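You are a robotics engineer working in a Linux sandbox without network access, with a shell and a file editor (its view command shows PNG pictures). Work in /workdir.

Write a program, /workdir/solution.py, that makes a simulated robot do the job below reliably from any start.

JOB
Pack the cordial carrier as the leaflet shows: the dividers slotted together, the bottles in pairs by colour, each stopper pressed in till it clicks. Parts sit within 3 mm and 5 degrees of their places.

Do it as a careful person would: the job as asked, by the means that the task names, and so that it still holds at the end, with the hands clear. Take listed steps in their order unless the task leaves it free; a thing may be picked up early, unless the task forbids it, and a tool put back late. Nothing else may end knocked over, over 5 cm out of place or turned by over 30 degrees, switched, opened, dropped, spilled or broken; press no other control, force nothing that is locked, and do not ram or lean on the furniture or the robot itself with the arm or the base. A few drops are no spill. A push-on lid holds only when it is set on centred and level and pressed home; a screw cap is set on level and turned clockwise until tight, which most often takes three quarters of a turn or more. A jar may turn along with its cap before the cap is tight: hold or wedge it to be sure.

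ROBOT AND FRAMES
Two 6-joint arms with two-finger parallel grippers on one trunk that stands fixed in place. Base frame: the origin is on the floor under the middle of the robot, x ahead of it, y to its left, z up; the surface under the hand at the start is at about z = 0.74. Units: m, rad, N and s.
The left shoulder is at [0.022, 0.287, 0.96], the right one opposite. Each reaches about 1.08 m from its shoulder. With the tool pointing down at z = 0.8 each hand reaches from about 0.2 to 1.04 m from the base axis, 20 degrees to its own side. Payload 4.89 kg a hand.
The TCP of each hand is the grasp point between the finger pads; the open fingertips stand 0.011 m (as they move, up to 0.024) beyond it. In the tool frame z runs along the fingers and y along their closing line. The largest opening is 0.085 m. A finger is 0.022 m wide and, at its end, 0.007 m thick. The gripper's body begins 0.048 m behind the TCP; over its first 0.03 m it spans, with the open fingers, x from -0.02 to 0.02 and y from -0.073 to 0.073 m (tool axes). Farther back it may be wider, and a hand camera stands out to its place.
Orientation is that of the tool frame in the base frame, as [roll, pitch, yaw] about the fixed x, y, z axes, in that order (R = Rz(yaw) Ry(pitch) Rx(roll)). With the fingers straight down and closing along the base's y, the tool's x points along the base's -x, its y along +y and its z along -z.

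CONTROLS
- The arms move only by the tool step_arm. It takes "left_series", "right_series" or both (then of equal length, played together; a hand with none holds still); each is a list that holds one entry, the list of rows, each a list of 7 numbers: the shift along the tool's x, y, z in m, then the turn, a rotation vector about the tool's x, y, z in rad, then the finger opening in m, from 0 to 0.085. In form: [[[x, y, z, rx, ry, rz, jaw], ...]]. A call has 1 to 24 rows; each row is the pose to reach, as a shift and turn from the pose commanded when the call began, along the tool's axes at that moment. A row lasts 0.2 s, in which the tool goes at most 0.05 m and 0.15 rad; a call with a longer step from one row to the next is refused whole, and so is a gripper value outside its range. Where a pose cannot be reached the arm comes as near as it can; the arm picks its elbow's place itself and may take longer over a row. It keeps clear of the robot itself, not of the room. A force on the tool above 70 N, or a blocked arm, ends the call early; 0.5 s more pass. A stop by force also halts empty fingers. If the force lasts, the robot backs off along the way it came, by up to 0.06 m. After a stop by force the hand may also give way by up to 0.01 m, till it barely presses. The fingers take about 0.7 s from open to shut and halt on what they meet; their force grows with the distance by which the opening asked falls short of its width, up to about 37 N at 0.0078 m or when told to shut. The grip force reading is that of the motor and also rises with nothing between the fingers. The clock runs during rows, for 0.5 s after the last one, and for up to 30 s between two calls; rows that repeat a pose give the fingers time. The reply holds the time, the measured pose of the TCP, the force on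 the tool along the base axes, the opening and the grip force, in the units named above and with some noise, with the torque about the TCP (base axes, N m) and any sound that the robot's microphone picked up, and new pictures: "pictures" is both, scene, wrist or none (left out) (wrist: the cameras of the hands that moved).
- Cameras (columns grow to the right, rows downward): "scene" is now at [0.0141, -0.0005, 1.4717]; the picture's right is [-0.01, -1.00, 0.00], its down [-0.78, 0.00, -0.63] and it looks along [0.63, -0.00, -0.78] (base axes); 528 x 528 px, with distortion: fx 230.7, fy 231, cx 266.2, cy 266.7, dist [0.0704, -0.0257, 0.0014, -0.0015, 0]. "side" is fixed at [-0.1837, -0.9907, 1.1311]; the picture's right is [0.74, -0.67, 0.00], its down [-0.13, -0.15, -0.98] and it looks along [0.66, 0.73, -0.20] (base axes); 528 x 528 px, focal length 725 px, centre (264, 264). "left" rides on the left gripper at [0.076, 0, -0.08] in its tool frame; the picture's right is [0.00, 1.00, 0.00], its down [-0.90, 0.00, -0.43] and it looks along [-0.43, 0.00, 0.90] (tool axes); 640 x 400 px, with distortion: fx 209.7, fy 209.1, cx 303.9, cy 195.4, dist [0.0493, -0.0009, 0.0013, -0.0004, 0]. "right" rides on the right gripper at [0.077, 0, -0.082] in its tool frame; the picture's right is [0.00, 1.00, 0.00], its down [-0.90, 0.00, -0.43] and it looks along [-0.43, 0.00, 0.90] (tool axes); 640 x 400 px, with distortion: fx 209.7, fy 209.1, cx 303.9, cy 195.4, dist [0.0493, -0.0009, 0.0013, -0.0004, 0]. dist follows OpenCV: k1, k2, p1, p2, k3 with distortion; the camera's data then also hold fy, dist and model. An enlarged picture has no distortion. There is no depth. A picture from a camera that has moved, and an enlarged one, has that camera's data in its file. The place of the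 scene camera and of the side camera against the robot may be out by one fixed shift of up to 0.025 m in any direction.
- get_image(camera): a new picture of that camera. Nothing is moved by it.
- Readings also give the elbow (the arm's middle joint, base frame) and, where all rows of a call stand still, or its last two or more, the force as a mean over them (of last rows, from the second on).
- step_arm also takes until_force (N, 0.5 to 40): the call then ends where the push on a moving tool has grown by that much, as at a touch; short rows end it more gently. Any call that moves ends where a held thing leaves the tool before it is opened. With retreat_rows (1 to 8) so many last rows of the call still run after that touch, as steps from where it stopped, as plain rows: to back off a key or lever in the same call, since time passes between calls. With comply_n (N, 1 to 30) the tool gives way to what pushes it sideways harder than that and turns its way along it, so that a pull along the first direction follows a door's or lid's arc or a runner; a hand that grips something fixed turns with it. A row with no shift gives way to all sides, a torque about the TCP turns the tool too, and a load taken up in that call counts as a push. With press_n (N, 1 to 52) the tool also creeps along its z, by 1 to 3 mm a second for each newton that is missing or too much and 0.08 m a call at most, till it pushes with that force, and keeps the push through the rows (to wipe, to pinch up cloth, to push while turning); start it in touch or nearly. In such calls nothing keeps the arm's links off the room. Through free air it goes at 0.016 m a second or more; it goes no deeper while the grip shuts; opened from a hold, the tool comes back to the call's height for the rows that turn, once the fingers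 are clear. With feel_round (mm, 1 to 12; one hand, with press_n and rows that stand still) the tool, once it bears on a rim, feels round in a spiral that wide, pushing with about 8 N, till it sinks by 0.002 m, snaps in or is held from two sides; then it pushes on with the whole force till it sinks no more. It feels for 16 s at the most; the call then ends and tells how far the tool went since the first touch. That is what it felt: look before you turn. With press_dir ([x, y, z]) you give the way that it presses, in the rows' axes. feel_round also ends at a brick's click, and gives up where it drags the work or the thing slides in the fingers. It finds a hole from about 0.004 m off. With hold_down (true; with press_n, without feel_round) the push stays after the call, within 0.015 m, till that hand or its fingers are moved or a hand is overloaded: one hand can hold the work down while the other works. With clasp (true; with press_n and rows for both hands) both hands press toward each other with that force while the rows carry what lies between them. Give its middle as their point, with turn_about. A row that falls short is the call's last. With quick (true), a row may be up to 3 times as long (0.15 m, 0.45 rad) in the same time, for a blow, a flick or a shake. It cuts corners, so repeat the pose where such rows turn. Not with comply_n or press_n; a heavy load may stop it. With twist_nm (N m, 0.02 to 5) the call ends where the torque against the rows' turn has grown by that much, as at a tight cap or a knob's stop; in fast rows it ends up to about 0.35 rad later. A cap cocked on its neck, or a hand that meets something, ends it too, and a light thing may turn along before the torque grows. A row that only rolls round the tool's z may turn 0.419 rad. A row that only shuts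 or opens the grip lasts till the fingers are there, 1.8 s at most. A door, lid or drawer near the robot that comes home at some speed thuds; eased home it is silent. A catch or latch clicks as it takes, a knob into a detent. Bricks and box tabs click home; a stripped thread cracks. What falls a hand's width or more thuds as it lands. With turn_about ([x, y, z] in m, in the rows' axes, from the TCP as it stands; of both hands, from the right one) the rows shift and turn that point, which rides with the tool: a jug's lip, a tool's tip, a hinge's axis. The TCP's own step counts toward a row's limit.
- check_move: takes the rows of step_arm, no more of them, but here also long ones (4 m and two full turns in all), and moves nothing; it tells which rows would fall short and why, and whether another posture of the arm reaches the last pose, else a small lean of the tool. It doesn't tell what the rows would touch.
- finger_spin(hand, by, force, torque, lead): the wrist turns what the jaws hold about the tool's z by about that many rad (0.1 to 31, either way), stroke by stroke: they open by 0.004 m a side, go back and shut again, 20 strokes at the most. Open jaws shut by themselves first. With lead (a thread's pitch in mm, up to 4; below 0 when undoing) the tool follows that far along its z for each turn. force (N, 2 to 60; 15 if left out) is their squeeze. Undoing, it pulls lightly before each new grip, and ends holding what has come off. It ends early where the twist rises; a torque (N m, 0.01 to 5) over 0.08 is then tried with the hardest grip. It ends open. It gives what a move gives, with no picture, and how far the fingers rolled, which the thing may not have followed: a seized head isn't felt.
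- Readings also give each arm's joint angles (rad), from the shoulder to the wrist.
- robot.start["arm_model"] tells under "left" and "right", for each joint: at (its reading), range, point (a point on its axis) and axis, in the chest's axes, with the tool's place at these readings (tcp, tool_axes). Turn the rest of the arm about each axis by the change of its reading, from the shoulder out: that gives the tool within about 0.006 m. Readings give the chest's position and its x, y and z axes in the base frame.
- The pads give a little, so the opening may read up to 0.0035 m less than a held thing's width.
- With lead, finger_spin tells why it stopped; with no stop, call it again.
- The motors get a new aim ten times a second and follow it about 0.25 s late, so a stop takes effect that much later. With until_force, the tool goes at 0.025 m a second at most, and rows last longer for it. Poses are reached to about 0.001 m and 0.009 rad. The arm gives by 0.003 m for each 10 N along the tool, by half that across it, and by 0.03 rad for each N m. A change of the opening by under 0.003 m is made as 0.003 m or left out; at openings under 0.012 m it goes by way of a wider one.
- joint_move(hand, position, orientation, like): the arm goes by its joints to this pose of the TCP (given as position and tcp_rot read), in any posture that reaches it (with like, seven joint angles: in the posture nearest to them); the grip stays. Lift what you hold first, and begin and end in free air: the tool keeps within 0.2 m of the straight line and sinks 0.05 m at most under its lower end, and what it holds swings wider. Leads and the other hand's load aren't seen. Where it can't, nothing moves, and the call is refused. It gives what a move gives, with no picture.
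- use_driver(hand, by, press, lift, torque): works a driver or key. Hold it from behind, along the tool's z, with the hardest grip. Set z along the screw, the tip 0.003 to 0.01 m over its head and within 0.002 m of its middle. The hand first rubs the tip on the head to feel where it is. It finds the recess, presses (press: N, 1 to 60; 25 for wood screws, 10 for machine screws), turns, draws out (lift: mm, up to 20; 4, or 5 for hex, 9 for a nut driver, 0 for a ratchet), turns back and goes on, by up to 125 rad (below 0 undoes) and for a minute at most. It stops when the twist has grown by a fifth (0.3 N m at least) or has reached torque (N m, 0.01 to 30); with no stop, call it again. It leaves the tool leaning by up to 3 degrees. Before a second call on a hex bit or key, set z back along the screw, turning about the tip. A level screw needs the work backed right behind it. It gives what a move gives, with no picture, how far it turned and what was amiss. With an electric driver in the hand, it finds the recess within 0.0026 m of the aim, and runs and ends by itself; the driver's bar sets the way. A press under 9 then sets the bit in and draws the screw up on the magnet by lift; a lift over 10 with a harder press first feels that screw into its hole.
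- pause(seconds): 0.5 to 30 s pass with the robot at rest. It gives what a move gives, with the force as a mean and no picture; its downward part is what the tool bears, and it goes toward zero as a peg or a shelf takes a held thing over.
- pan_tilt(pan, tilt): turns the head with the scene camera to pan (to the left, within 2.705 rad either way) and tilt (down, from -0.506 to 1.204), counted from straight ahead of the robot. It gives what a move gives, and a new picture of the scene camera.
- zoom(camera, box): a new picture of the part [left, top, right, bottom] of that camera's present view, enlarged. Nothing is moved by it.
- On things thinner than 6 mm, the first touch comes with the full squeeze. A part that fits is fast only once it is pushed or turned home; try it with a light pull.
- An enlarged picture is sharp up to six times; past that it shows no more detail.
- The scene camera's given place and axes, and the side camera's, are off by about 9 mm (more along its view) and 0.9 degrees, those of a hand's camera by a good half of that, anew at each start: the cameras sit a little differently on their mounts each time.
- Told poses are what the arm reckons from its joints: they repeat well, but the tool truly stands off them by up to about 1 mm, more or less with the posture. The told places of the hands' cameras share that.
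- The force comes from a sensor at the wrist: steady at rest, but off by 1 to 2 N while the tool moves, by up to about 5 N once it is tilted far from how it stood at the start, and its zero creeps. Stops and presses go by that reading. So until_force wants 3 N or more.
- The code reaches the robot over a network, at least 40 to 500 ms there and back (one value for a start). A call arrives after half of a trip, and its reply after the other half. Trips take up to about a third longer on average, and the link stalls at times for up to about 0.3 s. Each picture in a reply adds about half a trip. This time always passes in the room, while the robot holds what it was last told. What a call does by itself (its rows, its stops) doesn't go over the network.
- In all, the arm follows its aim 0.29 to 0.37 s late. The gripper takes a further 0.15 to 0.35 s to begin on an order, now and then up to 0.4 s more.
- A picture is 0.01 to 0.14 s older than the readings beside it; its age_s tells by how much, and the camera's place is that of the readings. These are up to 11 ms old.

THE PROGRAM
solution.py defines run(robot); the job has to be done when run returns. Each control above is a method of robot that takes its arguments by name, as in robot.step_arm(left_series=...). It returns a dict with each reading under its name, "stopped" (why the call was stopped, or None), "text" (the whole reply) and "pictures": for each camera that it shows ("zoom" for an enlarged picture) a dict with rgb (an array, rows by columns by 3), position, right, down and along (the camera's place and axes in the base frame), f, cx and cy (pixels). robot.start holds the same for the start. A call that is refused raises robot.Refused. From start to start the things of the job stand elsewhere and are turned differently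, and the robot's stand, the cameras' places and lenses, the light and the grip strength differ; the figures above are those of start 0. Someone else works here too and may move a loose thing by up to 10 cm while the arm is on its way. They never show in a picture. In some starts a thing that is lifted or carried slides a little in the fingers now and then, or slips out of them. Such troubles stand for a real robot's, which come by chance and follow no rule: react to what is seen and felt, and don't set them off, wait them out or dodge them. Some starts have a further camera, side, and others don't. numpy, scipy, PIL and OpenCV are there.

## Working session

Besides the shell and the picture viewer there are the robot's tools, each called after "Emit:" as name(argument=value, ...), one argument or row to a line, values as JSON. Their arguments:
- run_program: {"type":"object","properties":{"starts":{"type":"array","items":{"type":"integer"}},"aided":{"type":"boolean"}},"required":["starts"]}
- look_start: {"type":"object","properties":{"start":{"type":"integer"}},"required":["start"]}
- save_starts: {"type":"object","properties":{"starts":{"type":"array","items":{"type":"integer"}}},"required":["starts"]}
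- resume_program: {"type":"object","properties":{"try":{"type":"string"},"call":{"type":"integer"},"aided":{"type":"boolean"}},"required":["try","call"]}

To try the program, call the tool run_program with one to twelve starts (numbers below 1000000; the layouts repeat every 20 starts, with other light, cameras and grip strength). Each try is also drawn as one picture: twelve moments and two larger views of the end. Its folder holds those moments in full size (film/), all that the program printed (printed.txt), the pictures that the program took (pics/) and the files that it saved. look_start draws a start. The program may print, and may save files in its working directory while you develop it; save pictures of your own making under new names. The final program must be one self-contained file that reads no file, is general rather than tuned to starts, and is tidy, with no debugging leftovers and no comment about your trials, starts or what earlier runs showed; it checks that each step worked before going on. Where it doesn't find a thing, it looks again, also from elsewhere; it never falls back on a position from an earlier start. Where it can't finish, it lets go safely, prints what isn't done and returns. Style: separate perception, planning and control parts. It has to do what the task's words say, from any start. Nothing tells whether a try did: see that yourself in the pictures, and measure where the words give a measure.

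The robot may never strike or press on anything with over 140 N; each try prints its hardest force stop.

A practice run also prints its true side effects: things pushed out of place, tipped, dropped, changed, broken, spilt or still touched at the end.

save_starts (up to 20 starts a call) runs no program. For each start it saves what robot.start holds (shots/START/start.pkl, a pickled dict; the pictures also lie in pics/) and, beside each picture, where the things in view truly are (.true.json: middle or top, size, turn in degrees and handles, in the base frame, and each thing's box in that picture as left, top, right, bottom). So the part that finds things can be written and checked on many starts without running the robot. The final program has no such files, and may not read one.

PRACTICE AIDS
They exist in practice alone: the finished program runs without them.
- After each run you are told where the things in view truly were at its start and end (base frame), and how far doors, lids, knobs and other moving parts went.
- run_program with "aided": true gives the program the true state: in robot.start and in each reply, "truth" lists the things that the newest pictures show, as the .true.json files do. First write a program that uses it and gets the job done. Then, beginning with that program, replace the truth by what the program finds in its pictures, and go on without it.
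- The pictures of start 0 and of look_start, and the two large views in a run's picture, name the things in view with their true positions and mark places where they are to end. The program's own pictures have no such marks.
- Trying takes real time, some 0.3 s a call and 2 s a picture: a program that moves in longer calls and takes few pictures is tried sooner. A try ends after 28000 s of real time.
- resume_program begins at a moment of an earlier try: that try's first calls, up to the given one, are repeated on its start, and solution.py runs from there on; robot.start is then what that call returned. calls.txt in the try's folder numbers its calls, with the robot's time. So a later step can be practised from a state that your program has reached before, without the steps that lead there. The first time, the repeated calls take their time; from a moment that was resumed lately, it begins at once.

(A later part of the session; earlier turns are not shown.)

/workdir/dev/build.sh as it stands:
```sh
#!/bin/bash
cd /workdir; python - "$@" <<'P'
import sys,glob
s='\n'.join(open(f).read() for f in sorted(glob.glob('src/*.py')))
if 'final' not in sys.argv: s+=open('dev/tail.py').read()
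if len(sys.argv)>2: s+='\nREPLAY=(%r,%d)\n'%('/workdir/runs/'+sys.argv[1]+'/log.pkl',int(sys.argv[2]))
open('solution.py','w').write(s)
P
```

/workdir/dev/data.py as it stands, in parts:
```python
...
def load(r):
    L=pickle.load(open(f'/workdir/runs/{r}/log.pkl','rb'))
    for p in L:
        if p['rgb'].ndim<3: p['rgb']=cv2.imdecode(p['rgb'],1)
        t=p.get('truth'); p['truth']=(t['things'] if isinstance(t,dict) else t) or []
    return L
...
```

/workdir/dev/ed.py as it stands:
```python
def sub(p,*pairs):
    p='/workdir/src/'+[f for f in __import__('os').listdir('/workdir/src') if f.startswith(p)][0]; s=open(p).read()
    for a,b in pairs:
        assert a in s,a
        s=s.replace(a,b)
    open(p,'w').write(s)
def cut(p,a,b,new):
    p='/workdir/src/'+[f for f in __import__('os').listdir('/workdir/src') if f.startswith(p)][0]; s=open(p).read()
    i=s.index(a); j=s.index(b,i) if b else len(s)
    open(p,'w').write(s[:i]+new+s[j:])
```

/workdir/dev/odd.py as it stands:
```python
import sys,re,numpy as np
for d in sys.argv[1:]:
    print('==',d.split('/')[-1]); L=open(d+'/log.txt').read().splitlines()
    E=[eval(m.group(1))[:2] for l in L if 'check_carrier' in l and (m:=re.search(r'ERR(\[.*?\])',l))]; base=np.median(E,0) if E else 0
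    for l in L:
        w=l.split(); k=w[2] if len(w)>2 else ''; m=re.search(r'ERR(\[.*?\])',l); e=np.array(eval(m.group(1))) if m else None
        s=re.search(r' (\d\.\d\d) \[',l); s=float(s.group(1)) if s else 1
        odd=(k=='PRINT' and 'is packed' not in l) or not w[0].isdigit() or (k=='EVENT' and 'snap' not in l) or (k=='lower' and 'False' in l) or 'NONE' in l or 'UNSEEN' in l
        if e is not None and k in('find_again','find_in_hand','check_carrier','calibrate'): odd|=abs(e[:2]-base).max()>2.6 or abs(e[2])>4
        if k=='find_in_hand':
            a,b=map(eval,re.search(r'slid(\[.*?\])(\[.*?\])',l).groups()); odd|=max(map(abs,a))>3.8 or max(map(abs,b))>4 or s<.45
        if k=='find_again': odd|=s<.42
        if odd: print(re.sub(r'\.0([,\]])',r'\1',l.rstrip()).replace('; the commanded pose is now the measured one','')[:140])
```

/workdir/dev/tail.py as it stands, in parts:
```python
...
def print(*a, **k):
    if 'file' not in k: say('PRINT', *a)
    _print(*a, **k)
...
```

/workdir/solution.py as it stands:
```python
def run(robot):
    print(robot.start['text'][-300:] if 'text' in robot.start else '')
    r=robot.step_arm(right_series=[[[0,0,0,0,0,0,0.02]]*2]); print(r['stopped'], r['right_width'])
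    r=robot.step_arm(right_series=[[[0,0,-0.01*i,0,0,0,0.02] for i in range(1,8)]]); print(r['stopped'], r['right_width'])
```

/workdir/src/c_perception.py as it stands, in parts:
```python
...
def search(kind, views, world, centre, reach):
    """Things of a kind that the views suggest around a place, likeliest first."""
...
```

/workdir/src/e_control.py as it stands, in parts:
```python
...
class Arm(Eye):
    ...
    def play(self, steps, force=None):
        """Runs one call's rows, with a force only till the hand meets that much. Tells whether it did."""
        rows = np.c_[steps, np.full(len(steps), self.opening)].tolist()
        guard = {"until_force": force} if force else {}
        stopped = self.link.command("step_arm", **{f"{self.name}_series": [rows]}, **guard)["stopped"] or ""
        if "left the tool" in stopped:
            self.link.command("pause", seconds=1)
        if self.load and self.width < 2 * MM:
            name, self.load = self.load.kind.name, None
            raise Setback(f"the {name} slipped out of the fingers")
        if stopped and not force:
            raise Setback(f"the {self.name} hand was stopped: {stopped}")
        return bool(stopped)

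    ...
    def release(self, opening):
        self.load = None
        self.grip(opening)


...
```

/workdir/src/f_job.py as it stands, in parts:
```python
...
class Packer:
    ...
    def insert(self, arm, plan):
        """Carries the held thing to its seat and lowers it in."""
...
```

Emit:
resume_program(
  try="015_start39",
  call=158,
)

```text
start 39: the program ran to its end; ended at 248 s after 2 calls; force stops 0; side effects: none; picture: runs/016_start39/film.png
truly, at the start (base frame, m): short divider middle [0.79, -0.15, 0.782], turned 0.0 degrees; short divider middle [0.79, -0.21, 0.782], turned 0.0 degrees; handle divider middle [0.925, -0.23, 0.818], turned -90.0 degrees; elderflower gift bottle middle [0.775, 0.473, 0.763], turned -179.0 degrees; elderflower gift bottle middle [0.744, 0.192, 0.81], turned -4.0 degrees; rosehip gift bottle middle [0.76, 0.255, 0.81], turned -90.0 degrees; rosehip gift bottle middle [0.87, 0.255, 0.81], turned -90.0 degrees; sloe gift bottle middle [0.87, 0.34, 0.81], turned -90.0 degrees; sloe gift bottle middle [0.87, 0.17, 0.81], turned -90.0 degrees; cork stopper middle [0.699, -0.324, 0.765], turned 158.0 degrees; cork stopper middle [0.669, -0.249, 0.754], turned -30.0 degrees; cork stopper middle [0.799, -0.39, 0.765], turned 95.0 degrees; cork stopper middle [0.79, -0.291, 0.769], turned -90.0 degrees; cork stopper middle [0.848, -0.349, 0.769], turned -90.0 degrees; cork stopper middle [0.848, -0.291, 0.769], turned -90.0 degrees; bottle carrier middle [0.82, 0.005, 0.786], turned -90.0 degrees
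truly, at the end (base frame, m): short divider middle [0.821, 0.033, 0.79], turned 0.0 degrees; short divider middle [0.79, -0.212, 0.782], turned 0.0 degrees; handle divider middle [0.925, -0.23, 0.818], turned -90.0 degrees; elderflower gift bottle middle [0.775, 0.473, 0.763], turned -179.0 degrees; elderflower gift bottle middle [0.744, 0.192, 0.81], turned -4.0 degrees; rosehip gift bottle middle [0.76, 0.255, 0.81], turned -90.0 degrees; rosehip gift bottle middle [0.87, 0.255, 0.81], turned -90.0 degrees; sloe gift bottle middle [0.87, 0.34, 0.81], turned -90.0 degrees; sloe gift bottle middle [0.87, 0.17, 0.81], turned -90.0 degrees; cork stopper middle [0.699, -0.324, 0.765], turned 158.0 degrees; cork stopper middle [0.669, -0.249, 0.754], turned -30.0 degrees; cork stopper middle [0.799, -0.39, 0.765], turned 95.0 degrees; cork stopper middle [0.79, -0.291, 0.769], turned -90.0 degrees; cork stopper middle [0.848, -0.349, 0.769], turned -90.0 degrees; cork stopper middle [0.848, -0.291, 0.769], turned -90.0 degrees; cordial carrier board middle [0.84, 0.005, 0.755], turned -90.0 degrees
.9
right_joint angles: [0.103, 0.789, 0.0, 1.26, 2.044, 1.574, 0.101]
right_elbow: [0.3591, -0.382, 1.26]
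right joints allow a turn about the tool's z of: [2.967, -3.142]
chest position: [0.0, 0.0, 0.9599]
chest axes: [[1.0, 0.0, 0.0], [0.0, 1.0, 0.0], [0.0, 0.0, 1.0]]
head pan, tilt: [0.073, 0.808]
None 0.02
None 0.02
```

```bash
cd /workdir && python - <<'E'
import sys; sys.path.insert(0,'dev')
from ed import *
sub('e_',("""            name, self.load = self.load.kind.name, None
""","""            name = self.load.kind.name
            self.release(20 * MM)
"""))
E
grep -B1 "slipped" runs/*/log.txt | cut -c1-150 | sed 's/runs\///; s/log.txt//'; echo; grep -h find_in_hand runs/01[0-5]*/log.txt | python -c "
import sys,re
n=0
for l in sys.stdin:
    a,b=map(eval,re.search(r'slid(\[.*?\])(\[.*?\])',l).groups()); n+=1
    if max(map(abs,a))>6: print(l[:150].strip())
print(n)"
```

```text
010_start4/-592 1017 EVENT [] stopped in row 5 (right hand): the held thing left the tool; the commanded pose is now the measured one
010_start4/:592 1017 PRINT stopper of the near purple bottle: the stopper slipped out of the fingers
--
011_start3/-125 186 EVENT [] stopped in row 5 (right hand): the held thing left the tool; the commanded pose is now the measured one
011_start3/:125 186 PRINT left short divider: the short divider slipped out of the fingers
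--
014_start14/-516 965 EVENT ['heard: thud'] stopped in row 11 (right hand): the held thing left the tool; the commanded pose is now the mea
014_start14/:517 967 PRINT stopper of the near red bottle: the stopper slipped out of the fingers
--
015_start21/-219 338 EVENT [] stopped in row 3 (left hand): the held thing left the tool; the commanded pose is now the measured one
015_start21/:220 339 PRINT far yellow bottle: the yellow bottle slipped out of the fingers
--
015_start39/-153 233 find_again short  0.93 [790.6,-210.4,782.3] t0 ERR[0.6,-0.4,0.3] T0 moved[0.2,1.1,0.1] fill 0.88 
015_start39/:159 244 PRINT right short divider: the short divider slipped out of the fingers

136 186 find_in_hand short  0.78 [620.9,132.5,912.4] t0 ERR[0.9,0.5,-11.6] T0 slid[0.5,0.3,-9.7][-0.1,-0.5,0.2]
171 240 find_in_hand short  0.64 [621.1,74.7,915.9] t0 ERR[0.1,-0.3,-9.1] T0 slid[0.6,0.0,-7.9][-0.1,-0.4,-0.0]
124 180 find_in_hand short  0.67 [720.4,-15.1,910.7] t1 ERR[1.4,0.9,-13.3] T0 slid[0.2,0.6,-13.6][-0.5,0.5,0.3]
263 384 find_in_hand short  0.73 [722.6,-15.6,915.1] t2 ERR[1.6,1.4,-8.9] T0 slid[1.1,0.4,-9.7][-0.4,-1.5,0.2]
293 429 find_in_hand short  0.79 [725.3,-71.1,917.6] t8 ERR[5.3,-0.1,-6.4] T0 slid[4.8,0.5,-7.1][-0.4,-7.8,0.4]
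435 630 find_in_hand short  0.76 [719.5,-73.7,914.1] t2 ERR[2.5,0.3,-10.9] T0 slid[1.4,0.4,-11.2][-0.3,-1.4,0.4]
265 409 find_in_hand short  0.75 [720.4,32.5,908.2] t1 ERR[1.4,-0.5,-16.8] T0 slid[1.3,-0.1,-15.5][0.3,-1.5,-0.0]
408 632 find_in_hand short  0.80 [723.0,32.0,915.4] t2 ERR[2.0,-1.0,-8.6] T0 slid[1.3,-0.2,-7.8][0.2,-1.6,0.3]
130 204 find_in_hand short  0.57 [772.0,82.3,908.2] t1 ERR[2.0,0.3,-16.8] T0 slid[1.0,-0.5,-15.4][0.2,-1.1,0.4]
179 286 find_in_hand short  0.78 [770.6,25.6,871.0] t2 ERR[2.6,-0.4,-10.0] T0 slid[0.9,-0.7,-7.7][0.0,-1.4,-0.5]
457 832 find_in_hand stoppe 0.76 [687.4,63.6,935.7] t16 ERR[-3.6,3.6,-12.3] T0 slid[6.5,0.4,-11.4][-0.0,15.9,-0.0]
131 206 find_in_hand short  0.86 [668.7,34.8,919.3] t1 ERR[-0.3,0.8,1.3] T0 slid[1.1,0.3,-7.0][-0.2,-0.8,0.1]
127 189 find_in_hand short  0.81 [819.0,31.9,908.4] t0 ERR[-0.0,-0.1,0.4] T0 slid[-5.3,-0.0,-16.4][0.3,0.3,-0.3]
293 468 find_in_hand yellow 0.52 [733.5,343.1,844.4] t16 ERR[-17.5,-12.9,7.4] T1 slid[7.4,-0.0,2.2][-0.1,-15.8,0.1]
1219
```

```bash
cd /workdir && bash dev/build.sh && python -c "import solution"
```

```text
(no output)
```

Emit:
run_program(
  starts=[40,41,42,43,44,45,46,47,48,49,50,51],
  aided=true,
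)

```text
start 40: the program ran to its end; ended at 977 s after 569 calls; force stops 0; side effects: none; picture: runs/017_start40/film.png
truly, at the start (base frame, m): short divider middle [0.64, -0.2, 0.782], turned 0.0 degrees; short divider middle [0.64, -0.26, 0.782], turned 0.0 degrees; handle divider middle [0.775, -0.28, 0.818], turned -90.0 degrees; elderflower gift bottle middle [0.615, 0.31, 0.81], turned 12.0 degrees; elderflower gift bottle middle [0.61, 0.12, 0.81], turned -90.0 degrees; rosehip gift bottle middle [0.59, 0.198, 0.81], turned 168.0 degrees; rosehip gift bottle middle [0.699, 0.22, 0.81], turned -19.0 degrees; sloe gift bottle middle [0.693, 0.335, 0.81], turned 82.0 degrees; sloe gift bottle middle [0.709, 0.112, 0.81], turned 87.0 degrees; cork stopper middle [0.513, -0.39, 0.754], turned 98.0 degrees; cork stopper middle [0.541, -0.336, 0.765], turned -96.0 degrees; cork stopper middle [0.64, -0.399, 0.769], turned -90.0 degrees; cork stopper middle [0.64, -0.341, 0.769], turned -90.0 degrees; cork stopper middle [0.698, -0.399, 0.769], turned -90.0 degrees; cork stopper middle [0.673, -0.3, 0.765], turned 100.0 degrees; bottle carrier middle [0.67, -0.045, 0.786], turned -90.0 degrees
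truly, at the end (base frame, m): short divider middle [0.671, -0.016, 0.79], turned 0.0 degrees; short divider middle [0.67, -0.073, 0.79], turned 0.0 degrees; handle divider middle [0.67, -0.045, 0.826], turned -90.0 degrees; elderflower gift bottle middle [0.643, 0.011, 0.818], turned -18.0 degrees; elderflower gift bottle middle [0.699, 0.011, 0.818], turned -88.0 degrees; rosehip gift bottle middle [0.699, -0.046, 0.818], turned 156.0 degrees; rosehip gift bottle middle [0.644, -0.045, 0.818], turned -31.0 degrees; sloe gift bottle middle [0.642, -0.101, 0.818], turned 54.0 degrees; sloe gift bottle middle [0.697, -0.101, 0.818], turned 75.0 degrees; cork stopper middle [0.699, -0.046, 0.877], turned 127.0 degrees; cork stopper middle [0.699, 0.011, 0.877], turned -69.0 degrees; cork stopper middle [0.644, -0.045, 0.877], turned -60.0 degrees; cork stopper middle [0.642, -0.101, 0.877], turned -76.0 degrees; cork stopper middle [0.643, 0.011, 0.877], turned -60.0 degrees; cork stopper middle [0.697, -0.101, 0.877], turned 175.0 degrees
The carrier is packed.

start 41: the program ran to its end; ended at 1007 s after 613 calls; force stops 0; side effects: none; picture: runs/017_start41/film.png
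truly, at the start (base frame, m): short divider middle [0.79, -0.2, 0.782], turned 0.0 degrees; short divider middle [0.79, -0.26, 0.782], turned 0.0 degrees; handle divider middle [0.925, -0.28, 0.818], turned -90.0 degrees; elderflower gift bottle middle [0.741, 0.351, 0.81], turned 94.0 degrees; elderflower gift bottle middle [0.76, 0.12, 0.81], turned -90.0 degrees; rosehip gift bottle middle [0.765, 0.188, 0.81], turned 162.0 degrees; rosehip gift bottle middle [0.892, 0.196, 0.81], turned -24.0 degrees; sloe gift bottle middle [0.85, 0.348, 0.81], turned -167.0 degrees; sloe gift bottle middle [0.87, 0.12, 0.81], turned -90.0 degrees; cork stopper middle [0.646, -0.417, 0.754], turned -41.0 degrees; cork stopper middle [0.676, -0.344, 0.754], turned 141.0 degrees; cork stopper middle [0.79, -0.399, 0.769], turned -90.0 degrees; cork stopper middle [0.79, -0.341, 0.769], turned -90.0 degrees; cork stopper middle [0.826, -0.438, 0.765], turned -174.0 degrees; cork stopper middle [0.898, -0.358, 0.763], turned -89.0 degrees
truly, at the end (base frame, m): short divider middle [0.82, -0.018, 0.79], turned 0.0 degrees; short divider middle [0.821, -0.074, 0.79], turned 0.0 degrees; handle divider middle [0.821, -0.046, 0.826], turned -90.0 degrees; elderflower gift bottle middle [0.793, 0.011, 0.818], turned 62.0 degrees; elderflower gift bottle middle [0.848, 0.009, 0.818], turned -91.0 degrees; rosehip gift bottle middle [0.848, -0.047, 0.818], turned 150.0 degrees; rosehip gift bottle middle [0.793, -0.046, 0.818], turned -37.0 degrees; sloe gift bottle middle [0.793, -0.102, 0.818], turned 164.0 degrees; sloe gift bottle middle [0.848, -0.102, 0.818], turned -104.0 degrees; cork stopper middle [0.848, 0.009, 0.877], turned -11.0 degrees; cork stopper middle [0.848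, -0.047, 0.877], turned 142.0 degrees; cork stopper middle [0.793, 0.011, 0.877], turned -63.0 degrees; cork stopper middle [0.793, -0.046, 0.877], turned -76.0 degrees; cork stopper middle [0.848, -0.102, 0.877], turned -114.0 degrees; cork stopper middle [0.793, -0.102, 0.877], turned -162.0 degrees
The carrier is packed.

start 42: the program ran to its end; ended at 1368 s after 783 calls; force stops 0; side effects: none; picture: runs/017_start42/film.png
truly, at the start (base frame, m): short divider middle [0.69, -0.2, 0.782], turned 0.0 degrees; short divider middle [0.69, -0.26, 0.782], turned 0.0 degrees; handle divider middle [0.825, -0.28, 0.818], turned -90.0 degrees; elderflower gift bottle middle [0.671, 0.318, 0.81], turned -69.0 degrees; elderflower gift bottle middle [0.645, 0.134, 0.81], turned -99.0 degrees; rosehip gift bottle middle [0.66, 0.205, 0.81], turned -90.0 degrees; rosehip gift bottle middle [0.735, 0.215, 0.81], turned -47.0 degrees; sloe gift bottle middle [0.77, 0.29, 0.81], turned -90.0 degrees; sloe gift bottle middle [0.77, 0.12, 0.81], turned -90.0 degrees; cork stopper middle [0.563, -0.427, 0.754], turned -65.0 degrees; cork stopper middle [0.641, -0.305, 0.765], turned 149.0 degrees; cork stopper middle [0.696, -0.493, 0.754], turned 124.0 degrees; cork stopper middle [0.69, -0.341, 0.769], turned -90.0 degrees; cork stopper middle [0.797, -0.396, 0.763], turned 88.0 degrees; cork stopper middle [0.748, -0.341, 0.769], turned -90.0 degrees; bottle carrier middle [0.72, -0.045, 0.786], turned -90.0 degrees
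truly, at the end (base frame, m): short divider middle [0.72, -0.019, 0.79], turned 0.0 degrees; short divider middle [0.719, -0.075, 0.79], turned 0.0 degrees; handle divider middle [0.72, -0.047, 0.826], turned -90.0 degrees; elderflower gift bottle middle [0.749, 0.009, 0.818], turned -85.0 degrees; elderflower gift bottle middle [0.693, 0.01, 0.818], turned -113.0 degrees; rosehip gift bottle middle [0.747, -0.046, 0.818], turned -106.0 degrees; rosehip gift bottle middle [0.692, -0.047, 0.818], turned -62.0 degrees; sloe gift bottle middle [0.691, -0.103, 0.818], turned -120.0 degrees; sloe gift bottle middle [0.747, -0.102, 0.818], turned -105.0 degrees; cork stopper middle [0.692, -0.047, 0.877], turned 11.0 degrees; cork stopper middle [0.749, 0.009, 0.877], turned -106.0 degrees; cork stopper middle [0.691, -0.103, 0.877], turned -34.0 degrees; cork stopper middle [0.747, -0.046, 0.877], turned -75.0 degrees; cork stopper middle [0.693, 0.01, 0.877], turned -175.0 degrees; cork stopper middle [0.747, -0.102, 0.877], turned -75.0 degrees
stopper of the near red bottle: the stopper is no longer where it was
The carrier is packed.

start 43: the program ran to its end; ended at 1071 s after 568 calls; force stops 0; side effects: none; picture: runs/017_start43/film.png
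truly, at the start (base frame, m): short divider middle [0.59, -0.1, 0.782], turned 0.0 degrees; short divider middle [0.59, -0.16, 0.782], turned 0.0 degrees; handle divider middle [0.725, -0.18, 0.818], turned -90.0 degrees; elderflower gift bottle middle [0.559, 0.438, 0.81], turned 22.0 degrees; elderflower gift bottle middle [0.553, 0.239, 0.81], turned -78.0 degrees; rosehip gift bottle middle [0.544, 0.321, 0.81], turned -179.0 degrees; rosehip gift bottle middle [0.654, 0.306, 0.81], turned 22.0 degrees; sloe gift bottle middle [0.67, 0.39, 0.81], turned -90.0 degrees; sloe gift bottle middle [0.67, 0.22, 0.81], turned -90.0 degrees; cork stopper middle [0.532, -0.328, 0.765], turned 18.0 degrees; cork stopper middle [0.45, -0.228, 0.754], turned 3.0 degrees; cork stopper middle [0.614, -0.388, 0.752], turned -55.0 degrees; cork stopper middle [0.58, -0.204, 0.765], turned 124.0 degrees; cork stopper middle [0.654, -0.335, 0.765], turned -5.0 degrees; cork stopper middle [0.66, -0.196, 0.765], turned 12.0 degrees; bottle carrier middle [0.62, 0.055, 0.786], turned -90.0 degrees
truly, at the end (base frame, m): short divider middle [0.621, 0.084, 0.79], turned 0.0 degrees; short divider middle [0.621, 0.028, 0.79], turned 0.0 degrees; handle divider middle [0.621, 0.056, 0.826], turned -90.0 degrees; elderflower gift bottle middle [0.648, 0.112, 0.818], turned -8.0 degrees; elderflower gift bottle middle [0.592, 0.112, 0.818], turned -91.0 degrees; rosehip gift bottle middle [0.649, 0.055, 0.818], turned 165.0 degrees; rosehip gift bottle middle [0.594, 0.057, 0.818], turned -8.0 degrees; sloe gift bottle middle [0.594, 0.001, 0.818], turned -120.0 degrees; sloe gift bottle middle [0.649, 0.001, 0.818], turned -106.0 degrees; cork stopper middle [0.592, 0.112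, 0.877], turned 77.0 degrees; cork stopper middle [0.648, 0.112, 0.877], turned 32.0 degrees; cork stopper middle [0.594, 0.001, 0.877], turned 73.0 degrees; cork stopper middle [0.594, 0.057, 0.877], turned 50.0 degrees; cork stopper middle [0.649, 0.001, 0.877], turned 56.0 degrees; cork stopper middle [0.649, 0.055, 0.877], turned -19.0 degrees
The carrier is packed.

start 44: the program ran to its end; ended at 2552 s after 1229 calls; force stops 0; side effects: gift stopper4 on the floor; picture: runs/017_start44/film.png
truly, at the start (base frame, m): short divider middle [0.59, -0.25, 0.782], turned 0.0 degrees; short divider middle [0.59, -0.31, 0.782], turned 0.0 degrees; handle divider middle [0.725, -0.33, 0.818], turned -90.0 degrees; elderflower gift bottle middle [0.578, 0.297, 0.81], turned -58.0 degrees; elderflower gift bottle middle [0.56, 0.07, 0.81], turned -90.0 degrees; rosehip gift bottle middle [0.56, 0.155, 0.81], turned -90.0 degrees; rosehip gift bottle middle [0.654, 0.198, 0.81], turned 30.0 degrees; sloe gift bottle middle [0.667, 0.38, 0.763], turned -180.0 degrees; sloe gift bottle middle [0.683, 0.105, 0.81], turned -45.0 degrees; cork stopper middle [0.455, -0.447, 0.754], turned -180.0 degrees; cork stopper middle [0.498, -0.347, 0.765], turned -101.0 degrees; cork stopper middle [0.583, -0.491, 0.765], turned 165.0 degrees; cork stopper middle [0.627, -0.349, 0.765], turned 65.0 degrees; cork stopper middle [0.642, -0.504, 0.754], turned 26.0 degrees; cork stopper middle [0.686, -0.392, 0.765], turned -139.0 degrees; bottle carrier middle [0.62, -0.095, 0.786], turned -90.0 degrees
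truly, at the end (base frame, m): short divider middle [0.622, -0.066, 0.79], turned 0.0 degrees; short divider middle [0.622, -0.123, 0.79], turned 0.0 degrees; handle divider middle [0.623, -0.094, 0.826], turned -90.0 degrees; elderflower gift bottle middle [0.649, -0.037, 0.818], turned -86.0 degrees; elderflower gift bottle middle [0.596, -0.037, 0.818], turned -100.0 degrees; rosehip gift bottle middle [0.65, -0.095, 0.818], turned -111.0 degrees; rosehip gift bottle middle [0.594, -0.096, 0.818], turned 23.0 degrees; sloe gift bottle middle [0.593, -0.151, 0.818], turned 30.0 degrees; sloe gift bottle middle [0.65, -0.151, 0.818], turned -63.0 degrees; cork stopper middle [0.65, -0.095, 0.877], turned -136.0 degrees; cork stopper middle [0.649, -0.037, 0.877], turned -71.0 degrees; cork stopper middle [0.596, -0.037, 0.877], turned -136.0 degrees; cork stopper middle [0.594, -0.096, 0.877], turned 143.0 degrees; cork stopper middle [0.737, -0.928, 0.013], turned 142.0 degrees; cork stopper middle [0.65, -0.151, 0.877], turned -124.0 degrees
stopper of the near red bottle: the stopper slipped out of the fingers
stopper of the near purple bottle: no stopper that could be taken is in sight
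stopper of the near purple bottle: no stopper that could be taken is in sight
stopper of the near purple bottle: no stopper that could be taken is in sight
stopper of the near purple bottle: no stopper that could be taken is in sight
stopper of the near purple bottle: no stopper that could be taken is in sight
stopper of the near purple bottle: no stopper that could be taken is in sight
stopper of the near purple bottle: no stopper that could be taken is in sight
stopper of the near purple bottle: no stopper that could be taken is in sight
stopper of the near purple bottle: no stopper that could be taken is in sight
Not done: stopper of the near purple bottle

start 45: the program ran to its end; ended at 1257 s after 608 calls; force stops 0; side effects: none; picture: runs/017_start45/film.png
truly, at the start (base frame, m): short divider middle [0.69, -0.15, 0.782], turned 0.0 degrees; short divider middle [0.69, -0.21, 0.782], turned 0.0 degrees; handle divider middle [0.825, -0.23, 0.818], turned -90.0 degrees; elderflower gift bottle middle [0.66, 0.34, 0.81], turned -90.0 degrees; elderflower gift bottle middle [0.637, 0.166, 0.81], turned -113.0 degrees; rosehip gift bottle middle [0.66, 0.255, 0.81], turned -90.0 degrees; rosehip gift bottle middle [0.806, 0.238, 0.81], turned 38.0 degrees; sloe gift bottle middle [0.8, 0.343, 0.81], turned -90.0 degrees; sloe gift bottle middle [0.77, 0.17, 0.81], turned -90.0 degrees; cork stopper middle [0.56, -0.38, 0.754], turned 48.0 degrees; cork stopper middle [0.577, -0.296, 0.751], turned -112.0 degrees; cork stopper middle [0.694, -0.38, 0.765], turned 50.0 degrees; cork stopper middle [0.69, -0.291, 0.769], turned -90.0 degrees; cork stopper middle [0.702, -0.447, 0.751], turned 36.0 degrees; cork stopper middle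 [0.744, -0.244, 0.763], turned 4.0 degrees; bottle carrier middle [0.72, 0.005, 0.786], turned -90.0 degrees
truly, at the end (base frame, m): short divider middle [0.721, 0.034, 0.79], turned 0.0 degrees; short divider middle [0.721, -0.023, 0.79], turned 1.0 degrees; handle divider middle [0.722, 0.006, 0.826], turned -90.0 degrees; elderflower gift bottle middle [0.694, 0.061, 0.818], turned -119.0 degrees; elderflower gift bottle middle [0.749, 0.062, 0.818], turned -111.0 degrees; rosehip gift bottle middle [0.694, 0.005, 0.818], turned -107.0 degrees; rosehip gift bottle middle [0.75, 0.005, 0.818], turned 22.0 degrees; sloe gift bottle middle [0.75, -0.05, 0.818], turned -120.0 degrees; sloe gift bottle middle [0.692, -0.051, 0.818], turned -105.0 degrees; cork stopper middle [0.749, 0.062, 0.877], turned 79.0 degrees; cork stopper middle [0.692, -0.051, 0.877], turned 166.0 degrees; cork stopper middle [0.75, 0.005, 0.877], turned 127.0 degrees; cork stopper middle [0.75, -0.05, 0.877], turned -73.0 degrees; cork stopper middle [0.694, 0.061, 0.877], turned -73.0 degrees; cork stopper middle [0.694, 0.005, 0.877], turned -71.0 degrees
The carrier is packed.

start 46: the program ran to its end; ended at 947 s after 556 calls; force stops 0; side effects: none; picture: runs/017_start46/film.png
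truly, at the start (base frame, m): short divider middle [0.64, -0.15, 0.782], turned 0.0 degrees; short divider middle [0.64, -0.21, 0.782], turned 0.0 degrees; handle divider middle [0.775, -0.23, 0.818], turned -90.0 degrees; elderflower gift bottle middle [0.627, 0.358, 0.81], turned -11.0 degrees; elderflower gift bottle middle [0.61, 0.17, 0.81], turned -90.0 degrees; rosehip gift bottle middle [0.61, 0.255, 0.81], turned -90.0 degrees; rosehip gift bottle middle [0.744, 0.261, 0.81], turned 11.0 degrees; sloe gift bottle middle [0.737, 0.357, 0.81], turned 89.0 degrees; sloe gift bottle middle [0.749, 0.157, 0.81], turned 26.0 degrees; cork stopper middle [0.525, -0.383, 0.754], turned -114.0 degrees; cork stopper middle [0.512, -0.261, 0.754], turned -158.0 degrees; cork stopper middle [0.648, -0.394, 0.765], turned -45.0 degrees; cork stopper middle [0.675, -0.259, 0.765], turned -91.0 degrees; cork stopper middle [0.728, -0.36, 0.765], turned -123.0 degrees; cork stopper middle [0.736, -0.286, 0.765], turned 47.0 degrees; bottle carrier middle [0.67, 0.005, 0.786], turned -90.0 degrees
truly, at the end (base frame, m): short divider middle [0.67, 0.035, 0.79], turned 0.0 degrees; short divider middle [0.67, -0.021, 0.79], turned 0.0 degrees; handle divider middle [0.67, 0.006, 0.826], turned -90.0 degrees; elderflower gift bottle middle [0.698, 0.062, 0.818], turned -26.0 degrees; elderflower gift bottle middle [0.642, 0.063, 0.818], turned -103.0 degrees; rosehip gift bottle middle [0.697, 0.007, 0.818], turned -106.0 degrees; rosehip gift bottle middle [0.642, 0.005, 0.818], turned -3.0 degrees; sloe gift bottle middle [0.641, -0.05, 0.818], turned 67.0 degrees; sloe gift bottle middle [0.699, -0.05, 0.818], turned 14.0 degrees; cork stopper middle [0.642,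 0.005, 0.877], turned -105.0 degrees; cork stopper middle [0.698, 0.062, 0.877], turned -130.0 degrees; cork stopper middle [0.642, 0.063, 0.877], turned 15.0 degrees; cork stopper middle [0.641, -0.05, 0.877], turned -15.0 degrees; cork stopper middle [0.697, 0.007, 0.877], turned -104.0 degrees; cork stopper middle [0.699, -0.05, 0.877], turned 60.0 degrees
The carrier is packed.

start 47: the program ran to its end; ended at 966 s after 597 calls; force stops 0; side effects: none; picture: runs/017_start47/film.png
truly, at the start (base frame, m): short divider middle [0.64, -0.2, 0.782], turned 0.0 degrees; short divider middle [0.64, -0.26, 0.782], turned 0.0 degrees; handle divider middle [0.775, -0.28, 0.818], turned -90.0 degrees; elderflower gift bottle middle [0.61, 0.29, 0.81], turned -90.0 degrees; elderflower gift bottle middle [0.61, 0.12, 0.81], turned -90.0 degrees; rosehip gift bottle middle [0.61, 0.205, 0.81], turned -90.0 degrees; rosehip gift bottle middle [0.72, 0.205, 0.81], turned -90.0 degrees; sloe gift bottle middle [0.699, 0.354, 0.81], turned 73.0 degrees; sloe gift bottle middle [0.735, 0.127, 0.81], turned -33.0 degrees; cork stopper middle [0.551, -0.425, 0.765], turned 147.0 degrees; cork stopper middle [0.515, -0.296, 0.754], turned 60.0 degrees; cork stopper middle [0.64, -0.399, 0.769], turned -90.0 degrees; cork stopper middle [0.64, -0.341, 0.769], turned -90.0 degrees; cork stopper middle [0.722, -0.432, 0.765], turned -118.0 degrees; cork stopper middle [0.698, -0.341, 0.769], turned -90.0 degrees; bottle carrier middle [0.67, -0.045, 0.786], turned -90.0 degrees
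truly, at the end (base frame, m): short divider middle [0.672, -0.018, 0.79], turned 0.0 degrees; short divider middle [0.672, -0.074, 0.79], turned 0.0 degrees; handle divider middle [0.672, -0.046, 0.826], turned -90.0 degrees; elderflower gift bottle middle [0.644, 0.011, 0.818], turned -119.0 degrees; elderflower gift bottle middle [0.699, 0.008, 0.818], turned -89.0 degrees; rosehip gift bottle middle [0.643, -0.045, 0.818], turned -104.0 degrees; rosehip gift bottle middle [0.699, -0.046, 0.818], turned -106.0 degrees; sloe gift bottle middle [0.642, -0.102, 0.818], turned 43.0 degrees; sloe gift bottle middle [0.7, -0.103, 0.818], turned -45.0 degrees; cork stopper middle [0.699, -0.046, 0.877], turned 147.0 degrees; cork stopper middle [0.642, -0.102, 0.877], turned 11.0 degrees; cork stopper middle [0.7, -0.103, 0.877], turned -58.0 degrees; cork stopper middle [0.643, -0.045, 0.877], turned -57.0 degrees; cork stopper middle [0.699, 0.008, 0.877], turned -59.0 degrees; cork stopper middle [0.644, 0.011, 0.877], turned -60.0 degrees
stopper of the far yellow bottle: the stopper is no longer where it was
The carrier is packed.

start 48: the program ran to its end; ended at 983 s after 593 calls; force stops 0; side effects: none; picture: runs/017_start48/film.png
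truly, at the start (base frame, m): short divider middle [0.59, -0.05, 0.782], turned 0.0 degrees; short divider middle [0.59, -0.11, 0.782], turned 0.0 degrees; handle divider middle [0.725, -0.13, 0.818], turned -90.0 degrees; elderflower gift bottle middle [0.572, 0.433, 0.81], turned 163.0 degrees; elderflower gift bottle middle [0.543, 0.293, 0.81], turned -6.0 degrees; rosehip gift bottle middle [0.56, 0.355, 0.81], turned -90.0 degrees; rosehip gift bottle middle [0.683, 0.37, 0.81], turned 2.0 degrees; sloe gift bottle middle [0.652, 0.473, 0.81], turned 75.0 degrees; sloe gift bottle middle [0.695, 0.261, 0.81], turned 151.0 degrees; cork stopper middle [0.473, -0.242, 0.754], turned 76.0 degrees; cork stopper middle [0.541, -0.143, 0.763], turned -180.0 degrees; cork stopper middle [0.59, -0.249, 0.769], turned -90.0 degrees; cork stopper middle [0.597, -0.147, 0.765], turned 83.0 degrees; cork stopper middle [0.653, -0.28, 0.765], turned -15.0 degrees; cork stopper middle [0.648, -0.191, 0.769], turned -90.0 degrees; bottle carrier middle [0.62, 0.105, 0.786], turned -90.0 degrees
truly, at the end (base frame, m): short divider middle [0.619, 0.134, 0.79], turned 0.0 degrees; short divider middle [0.62, 0.078, 0.79], turned 0.0 degrees; handle divider middle [0.619, 0.106, 0.826], turned -90.0 degrees; elderflower gift bottle middle [0.591, 0.164, 0.818], turned 131.0 degrees; elderflower gift bottle middle [0.647, 0.163, 0.818], turned -21.0 degrees; rosehip gift bottle middle [0.647, 0.106, 0.818], turned -113.0 degrees; rosehip gift bottle middle [0.592, 0.106, 0.818], turned -24.0 degrees; sloe gift bottle middle [0.592, 0.049, 0.818], turned 45.0 degrees; sloe gift bottle middle [0.648, 0.049, 0.818], turned 143.0 degrees; cork stopper middle [0.647, 0.163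, 0.877], turned 123.0 degrees; cork stopper middle [0.592, 0.049, 0.877], turned 117.0 degrees; cork stopper middle [0.592, 0.106, 0.877], turned -58.0 degrees; cork stopper middle [0.647, 0.106, 0.877], turned 23.0 degrees; cork stopper middle [0.648, 0.049, 0.877], turned 29.0 degrees; cork stopper middle [0.591, 0.164, 0.877], turned -61.0 degrees
far purple bottle: the purple bottle slipped out of the fingers
The carrier is packed.

start 49: the program ran to its end; ended at 1144 s after 635 calls; force stops 0; side effects: none; picture: runs/017_start49/film.png
truly, at the start (base frame, m): short divider middle [0.74, -0.1, 0.782], turned 0.0 degrees; short divider middle [0.74, -0.16, 0.782], turned 0.0 degrees; handle divider middle [0.875, -0.18, 0.818], turned -90.0 degrees; elderflower gift bottle middle [0.694, 0.391, 0.81], turned -130.0 degrees; elderflower gift bottle middle [0.71, 0.22, 0.81], turned -90.0 degrees; rosehip gift bottle middle [0.71, 0.305, 0.81], turned -90.0 degrees; rosehip gift bottle middle [0.86, 0.293, 0.81], turned 73.0 degrees; sloe gift bottle middle [0.79, 0.407, 0.81], turned -93.0 degrees; sloe gift bottle middle [0.834, 0.202, 0.81], turned -62.0 degrees; cork stopper middle [0.63, -0.288, 0.755], turned 77.0 degrees; cork stopper middle [0.629, -0.232, 0.754], turned -139.0 degrees; cork stopper middle [0.74, -0.299, 0.769], turned -90.0 degrees; cork stopper middle [0.74, -0.241, 0.769], turned -90.0 degrees; cork stopper middle [0.844, -0.334, 0.765], turned 121.0 degrees; cork stopper middle [0.798, -0.241, 0.769], turned -90.0 degrees; bottle carrier middle [0.77, 0.055, 0.786], turned -90.0 degrees
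truly, at the end (base frame, m): short divider middle [0.771, 0.085, 0.79], turned 0.0 degrees; short divider middle [0.771, 0.028, 0.79], turned 0.0 degrees; handle divider middle [0.771, 0.056, 0.826], turned -90.0 degrees; elderflower gift bottle middle [0.742, 0.112, 0.818], turned -146.0 degrees; elderflower gift bottle middle [0.798, 0.112, 0.818], turned -94.0 degrees; rosehip gift bottle middle [0.8, 0.059, 0.818], turned -108.0 degrees; rosehip gift bottle middle [0.744, 0.056, 0.818], turned 59.0 degrees; sloe gift bottle middle [0.744, -0.001, 0.818], turned -122.0 degrees; sloe gift bottle middle [0.798, -0.001, 0.818], turned -78.0 degrees; cork stopper middle [0.744, -0.001, 0.877], turned -113.0 degrees; cork stopper middle [0.8, 0.059, 0.877], turned -136.0 degrees; cork stopper middle [0.744, 0.056, 0.877], turned -60.0 degrees; cork stopper middle [0.742, 0.112, 0.877], turned -76.0 degrees; cork stopper middle [0.798, 0.112, 0.877], turned 150.0 degrees; cork stopper middle [0.798, -0.001, 0.877], turned -75.0 degrees
The carrier is packed.

start 50: the program ran to its end; ended at 1183 s after 554 calls; force stops 0; side effects: none; picture: runs/017_start50/film.png
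truly, at the start (base frame, m): short divider middle [0.69, -0.1, 0.782], turned 0.0 degrees; short divider middle [0.69, -0.16, 0.782], turned 0.0 degrees; handle divider middle [0.825, -0.18, 0.818], turned -90.0 degrees; elderflower gift bottle middle [0.644, 0.454, 0.81], turned -176.0 degrees; elderflower gift bottle middle [0.669, 0.231, 0.81], turned -9.0 degrees; rosehip gift bottle middle [0.66, 0.305, 0.81], turned -90.0 degrees; rosehip gift bottle middle [0.77, 0.305, 0.81], turned -90.0 degrees; sloe gift bottle middle [0.755, 0.431, 0.81], turned -67.0 degrees; sloe gift bottle middle [0.748, 0.205, 0.81], turned 127.0 degrees; cork stopper middle [0.536, -0.298, 0.754], turned -128.0 degrees; cork stopper middle [0.64, -0.201, 0.765], turned -110.0 degrees; cork stopper middle [0.683, -0.336, 0.765], turned -118.0 degrees; cork stopper middle [0.69, -0.241, 0.769], turned -90.0 degrees; cork stopper middle [0.748, -0.299, 0.769], turned -90.0 degrees; cork stopper middle [0.748, -0.241, 0.769], turned -90.0 degrees; bottle carrier middle [0.72, 0.055, 0.786], turned -90.0 degrees
truly, at the end (base frame, m): short divider middle [0.719, 0.083, 0.79], turned 0.0 degrees; short divider middle [0.719, 0.027, 0.79], turned 0.0 degrees; handle divider middle [0.719, 0.055, 0.826], turned -90.0 degrees; elderflower gift bottle middle [0.75, 0.112, 0.818], turned 156.0 degrees; elderflower gift bottle middle [0.693, 0.112, 0.818], turned -12.0 degrees; rosehip gift bottle middle [0.691, 0.055, 0.818], turned -106.0 degrees; rosehip gift bottle middle [0.747, 0.055, 0.818], turned -105.0 degrees; sloe gift bottle middle [0.692, -0.001, 0.818], turned -95.0 degrees; sloe gift bottle middle [0.747, -0.002, 0.818], turned 110.0 degrees; cork stopper middle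 [0.75, 0.112, 0.877], turned -98.0 degrees; cork stopper middle [0.747, -0.002, 0.877], turned -169.0 degrees; cork stopper middle [0.747, 0.055, 0.877], turned -55.0 degrees; cork stopper middle [0.693, 0.112, 0.877], turned -59.0 degrees; cork stopper middle [0.691, 0.055, 0.877], turned -61.0 degrees; cork stopper middle [0.692, -0.001, 0.877], turned -74.0 degrees
The carrier is packed.

start 51: the program ran to its end; ended at 1141 s after 555 calls; force stops 0; side effects: none; picture: runs/017_start51/film.png
truly, at the start (base frame, m): short divider middle [0.74, -0.25, 0.782], turned 0.0 degrees; short divider middle [0.74, -0.31, 0.782], turned 0.0 degrees; handle divider middle [0.875, -0.33, 0.818], turned -90.0 degrees; elderflower gift bottle middle [0.729, 0.253, 0.81], turned 45.0 degrees; elderflower gift bottle middle [0.711, 0.047, 0.81], turned -107.0 degrees; rosehip gift bottle middle [0.715, 0.143, 0.81], turned -145.0 degrees; rosehip gift bottle middle [0.816, 0.141, 0.81], turned 147.0 degrees; sloe gift bottle middle [0.849, 0.236, 0.81], turned -94.0 degrees; sloe gift bottle middle [0.82, 0.07, 0.81], turned -90.0 degrees; cork stopper middle [0.605, -0.473, 0.754], turned -62.0 degrees; cork stopper middle [0.625, -0.379, 0.754], turned 71.0 degrees; cork stopper middle [0.74, -0.449, 0.769], turned -90.0 degrees; cork stopper middle [0.74, -0.391, 0.769], turned -90.0 degrees; cork stopper middle [0.779, -0.504, 0.754], turned 37.0 degrees; cork stopper middle [0.798, -0.391, 0.769], turned -90.0 degrees
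truly, at the end (base frame, m): short divider middle [0.771, -0.067, 0.79], turned 0.0 degrees; short divider middle [0.77, -0.123, 0.79], turned 0.0 degrees; handle divider middle [0.77, -0.096, 0.826], turned -90.0 degrees; elderflower gift bottle middle [0.744, -0.039, 0.818], turned 26.0 degrees; elderflower gift bottle middle [0.798, -0.038, 0.818], turned -108.0 degrees; rosehip gift bottle middle [0.799, -0.095, 0.818], turned -159.0 degrees; rosehip gift bottle middle [0.743, -0.095, 0.818], turned 129.0 degrees; sloe gift bottle middle [0.742, -0.152, 0.818], turned -124.0 degrees; sloe gift bottle middle [0.799, -0.151, 0.818], turned -103.0 degrees; cork stopper middle [0.798, -0.038, 0.877], turned -18.0 degrees; cork stopper middle [0.799, -0.095, 0.877], turned 76.0 degrees; cork stopper middle [0.743, -0.095, 0.877], turned -58.0 degrees; cork stopper middle [0.744, -0.039, 0.877], turned -59.0 degrees; cork stopper middle [0.799, -0.151, 0.877], turned 81.0 degrees; cork stopper middle [0.742, -0.152, 0.877], turned -78.0 degrees
The carrier is packed.
```

```bash
cd /workdir; python dev/odd.py runs/017_* | grep -v "no stopper\|NONE" | cut -c1-135; grep -B7 -A1 "slipped" runs/017_start44/log.txt | cut -c1-160
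```

```text
== 017_start40
343 558 find_in_hand purple 0.72 [634.7,-100.9,984.6] t0 ERR[-1.3,1.1,-0.4] T0 slid[-0.2,-0.1,-16][-0,0.2,-0]
== 017_start41
183 271 lower False [-0.2,1.1,54.9]
== 017_start42
617 1062 find_again stoppe 0.00 [734.8,155.9,765.4] t180 ERR[49.8,-27.1,0.4] T180 moved[3,1.5,0] fill 0.00
617 1062 PRINT stopper of the near red bottle: the stopper is no longer where it was
681 1176 lower False [0.7,-0.1,15]
== 017_start43
== 017_start44
151 263 find_in_hand short  0.87 [622.5,-122.7,922.7] t0 ERR[1.5,0.3,2.7] T0 slid[0.5,-0.3,-4.3][-0.1,-0.3,0]
538 1055 EVENT ['heard: thud'] stopped in row 7 (right hand): the held thing left the tool
539 1057 EVENT ['heard: thud, thud'] None
540 1058 PRINT stopper of the near red bottle: the stopper slipped out of the fingers
1230 2552 PRINT Not done: stopper of the near purple bottle
== 017_start45
== 017_start46
== 017_start47
359 571 find_again stoppe 0.09 [518.8,-295.4,752.9] t0 ERR[5.8,-65.4,1.9] T67 moved[2.9,2.1,-0] fill 0.00
359 571 PRINT stopper of the far yellow bottle: the stopper is no longer where it was
== 017_start48
310 484 EVENT [] stopped in row 4 (left hand): the held thing left the tool
312 487 PRINT far purple bottle: the purple bottle slipped out of the fingers
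== 017_start49
186 308 find_in_hand handle 0.66 [770.8,55.7,955.5] t1 ERR[0.8,0.7,-0.5] T0 slid[0.5,-0.9,-5.8][0.1,-0.2,0.2]
190 313 find_in_hand handle 0.69 [769.8,56.7,910.9] t0 ERR[0.8,0.7,-0.1] T0 slid[0.6,-0.5,-6.5][0,-0.1,0.2]
596 1072 check_carrier UNSEEN carrie 0.83 [770.3,56.7,787.1] t0 ERR[-0.7,0.7,1.1] T0[0.2]
606 1090 lower False [0.1,0.2,13]
614 1101 lower False [0,0.4,16.3]
== 017_start50
== 017_start51
286 558 find_in_hand red bo 0.61 [731.3,-92.6,983.9] t0 ERR[-0.7,-0.6,-0.1] T2 slid[-0,1.2,-15.5][0,-0,0.4]
518 1008 find_again stoppe 0.76 [595.9,-36.0,879.8] t0 ERR[0.9,1.0,1.8] T0 moved[-0.0,0.3,0.8] fill 0.84 
525 1024 EVENT ['heard: snap'] stopped in row 13 (right hand): the force on the tool changed by as much as was asked; the commanded pose now lies on the row's l
525 1024 feel True 32 F[0.8, -0.5, 2.0] 
526 1026 plan_step stopper of the near red bottle right [-43.0,-0.0,0.0]>[1.0,-0.0,0.0] cost 0.9 (3s)
531 1039 find_again stoppe 0.69 [642.8,-503.3,755.4] t0 ERR[0.8,0.7,1.4] T0 moved[-0.8,0.7,0.3] fill 0.87 
538 1055 EVENT ['heard: thud'] stopped in row 7 (right hand): the held thing left the tool; the commanded pose is now the measured one
539 1057 EVENT ['heard: thud, thud'] None
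540 1058 PRINT stopper of the near red bottle: the stopper slipped out of the fingers
547 1070 search stopper 0.62 
```

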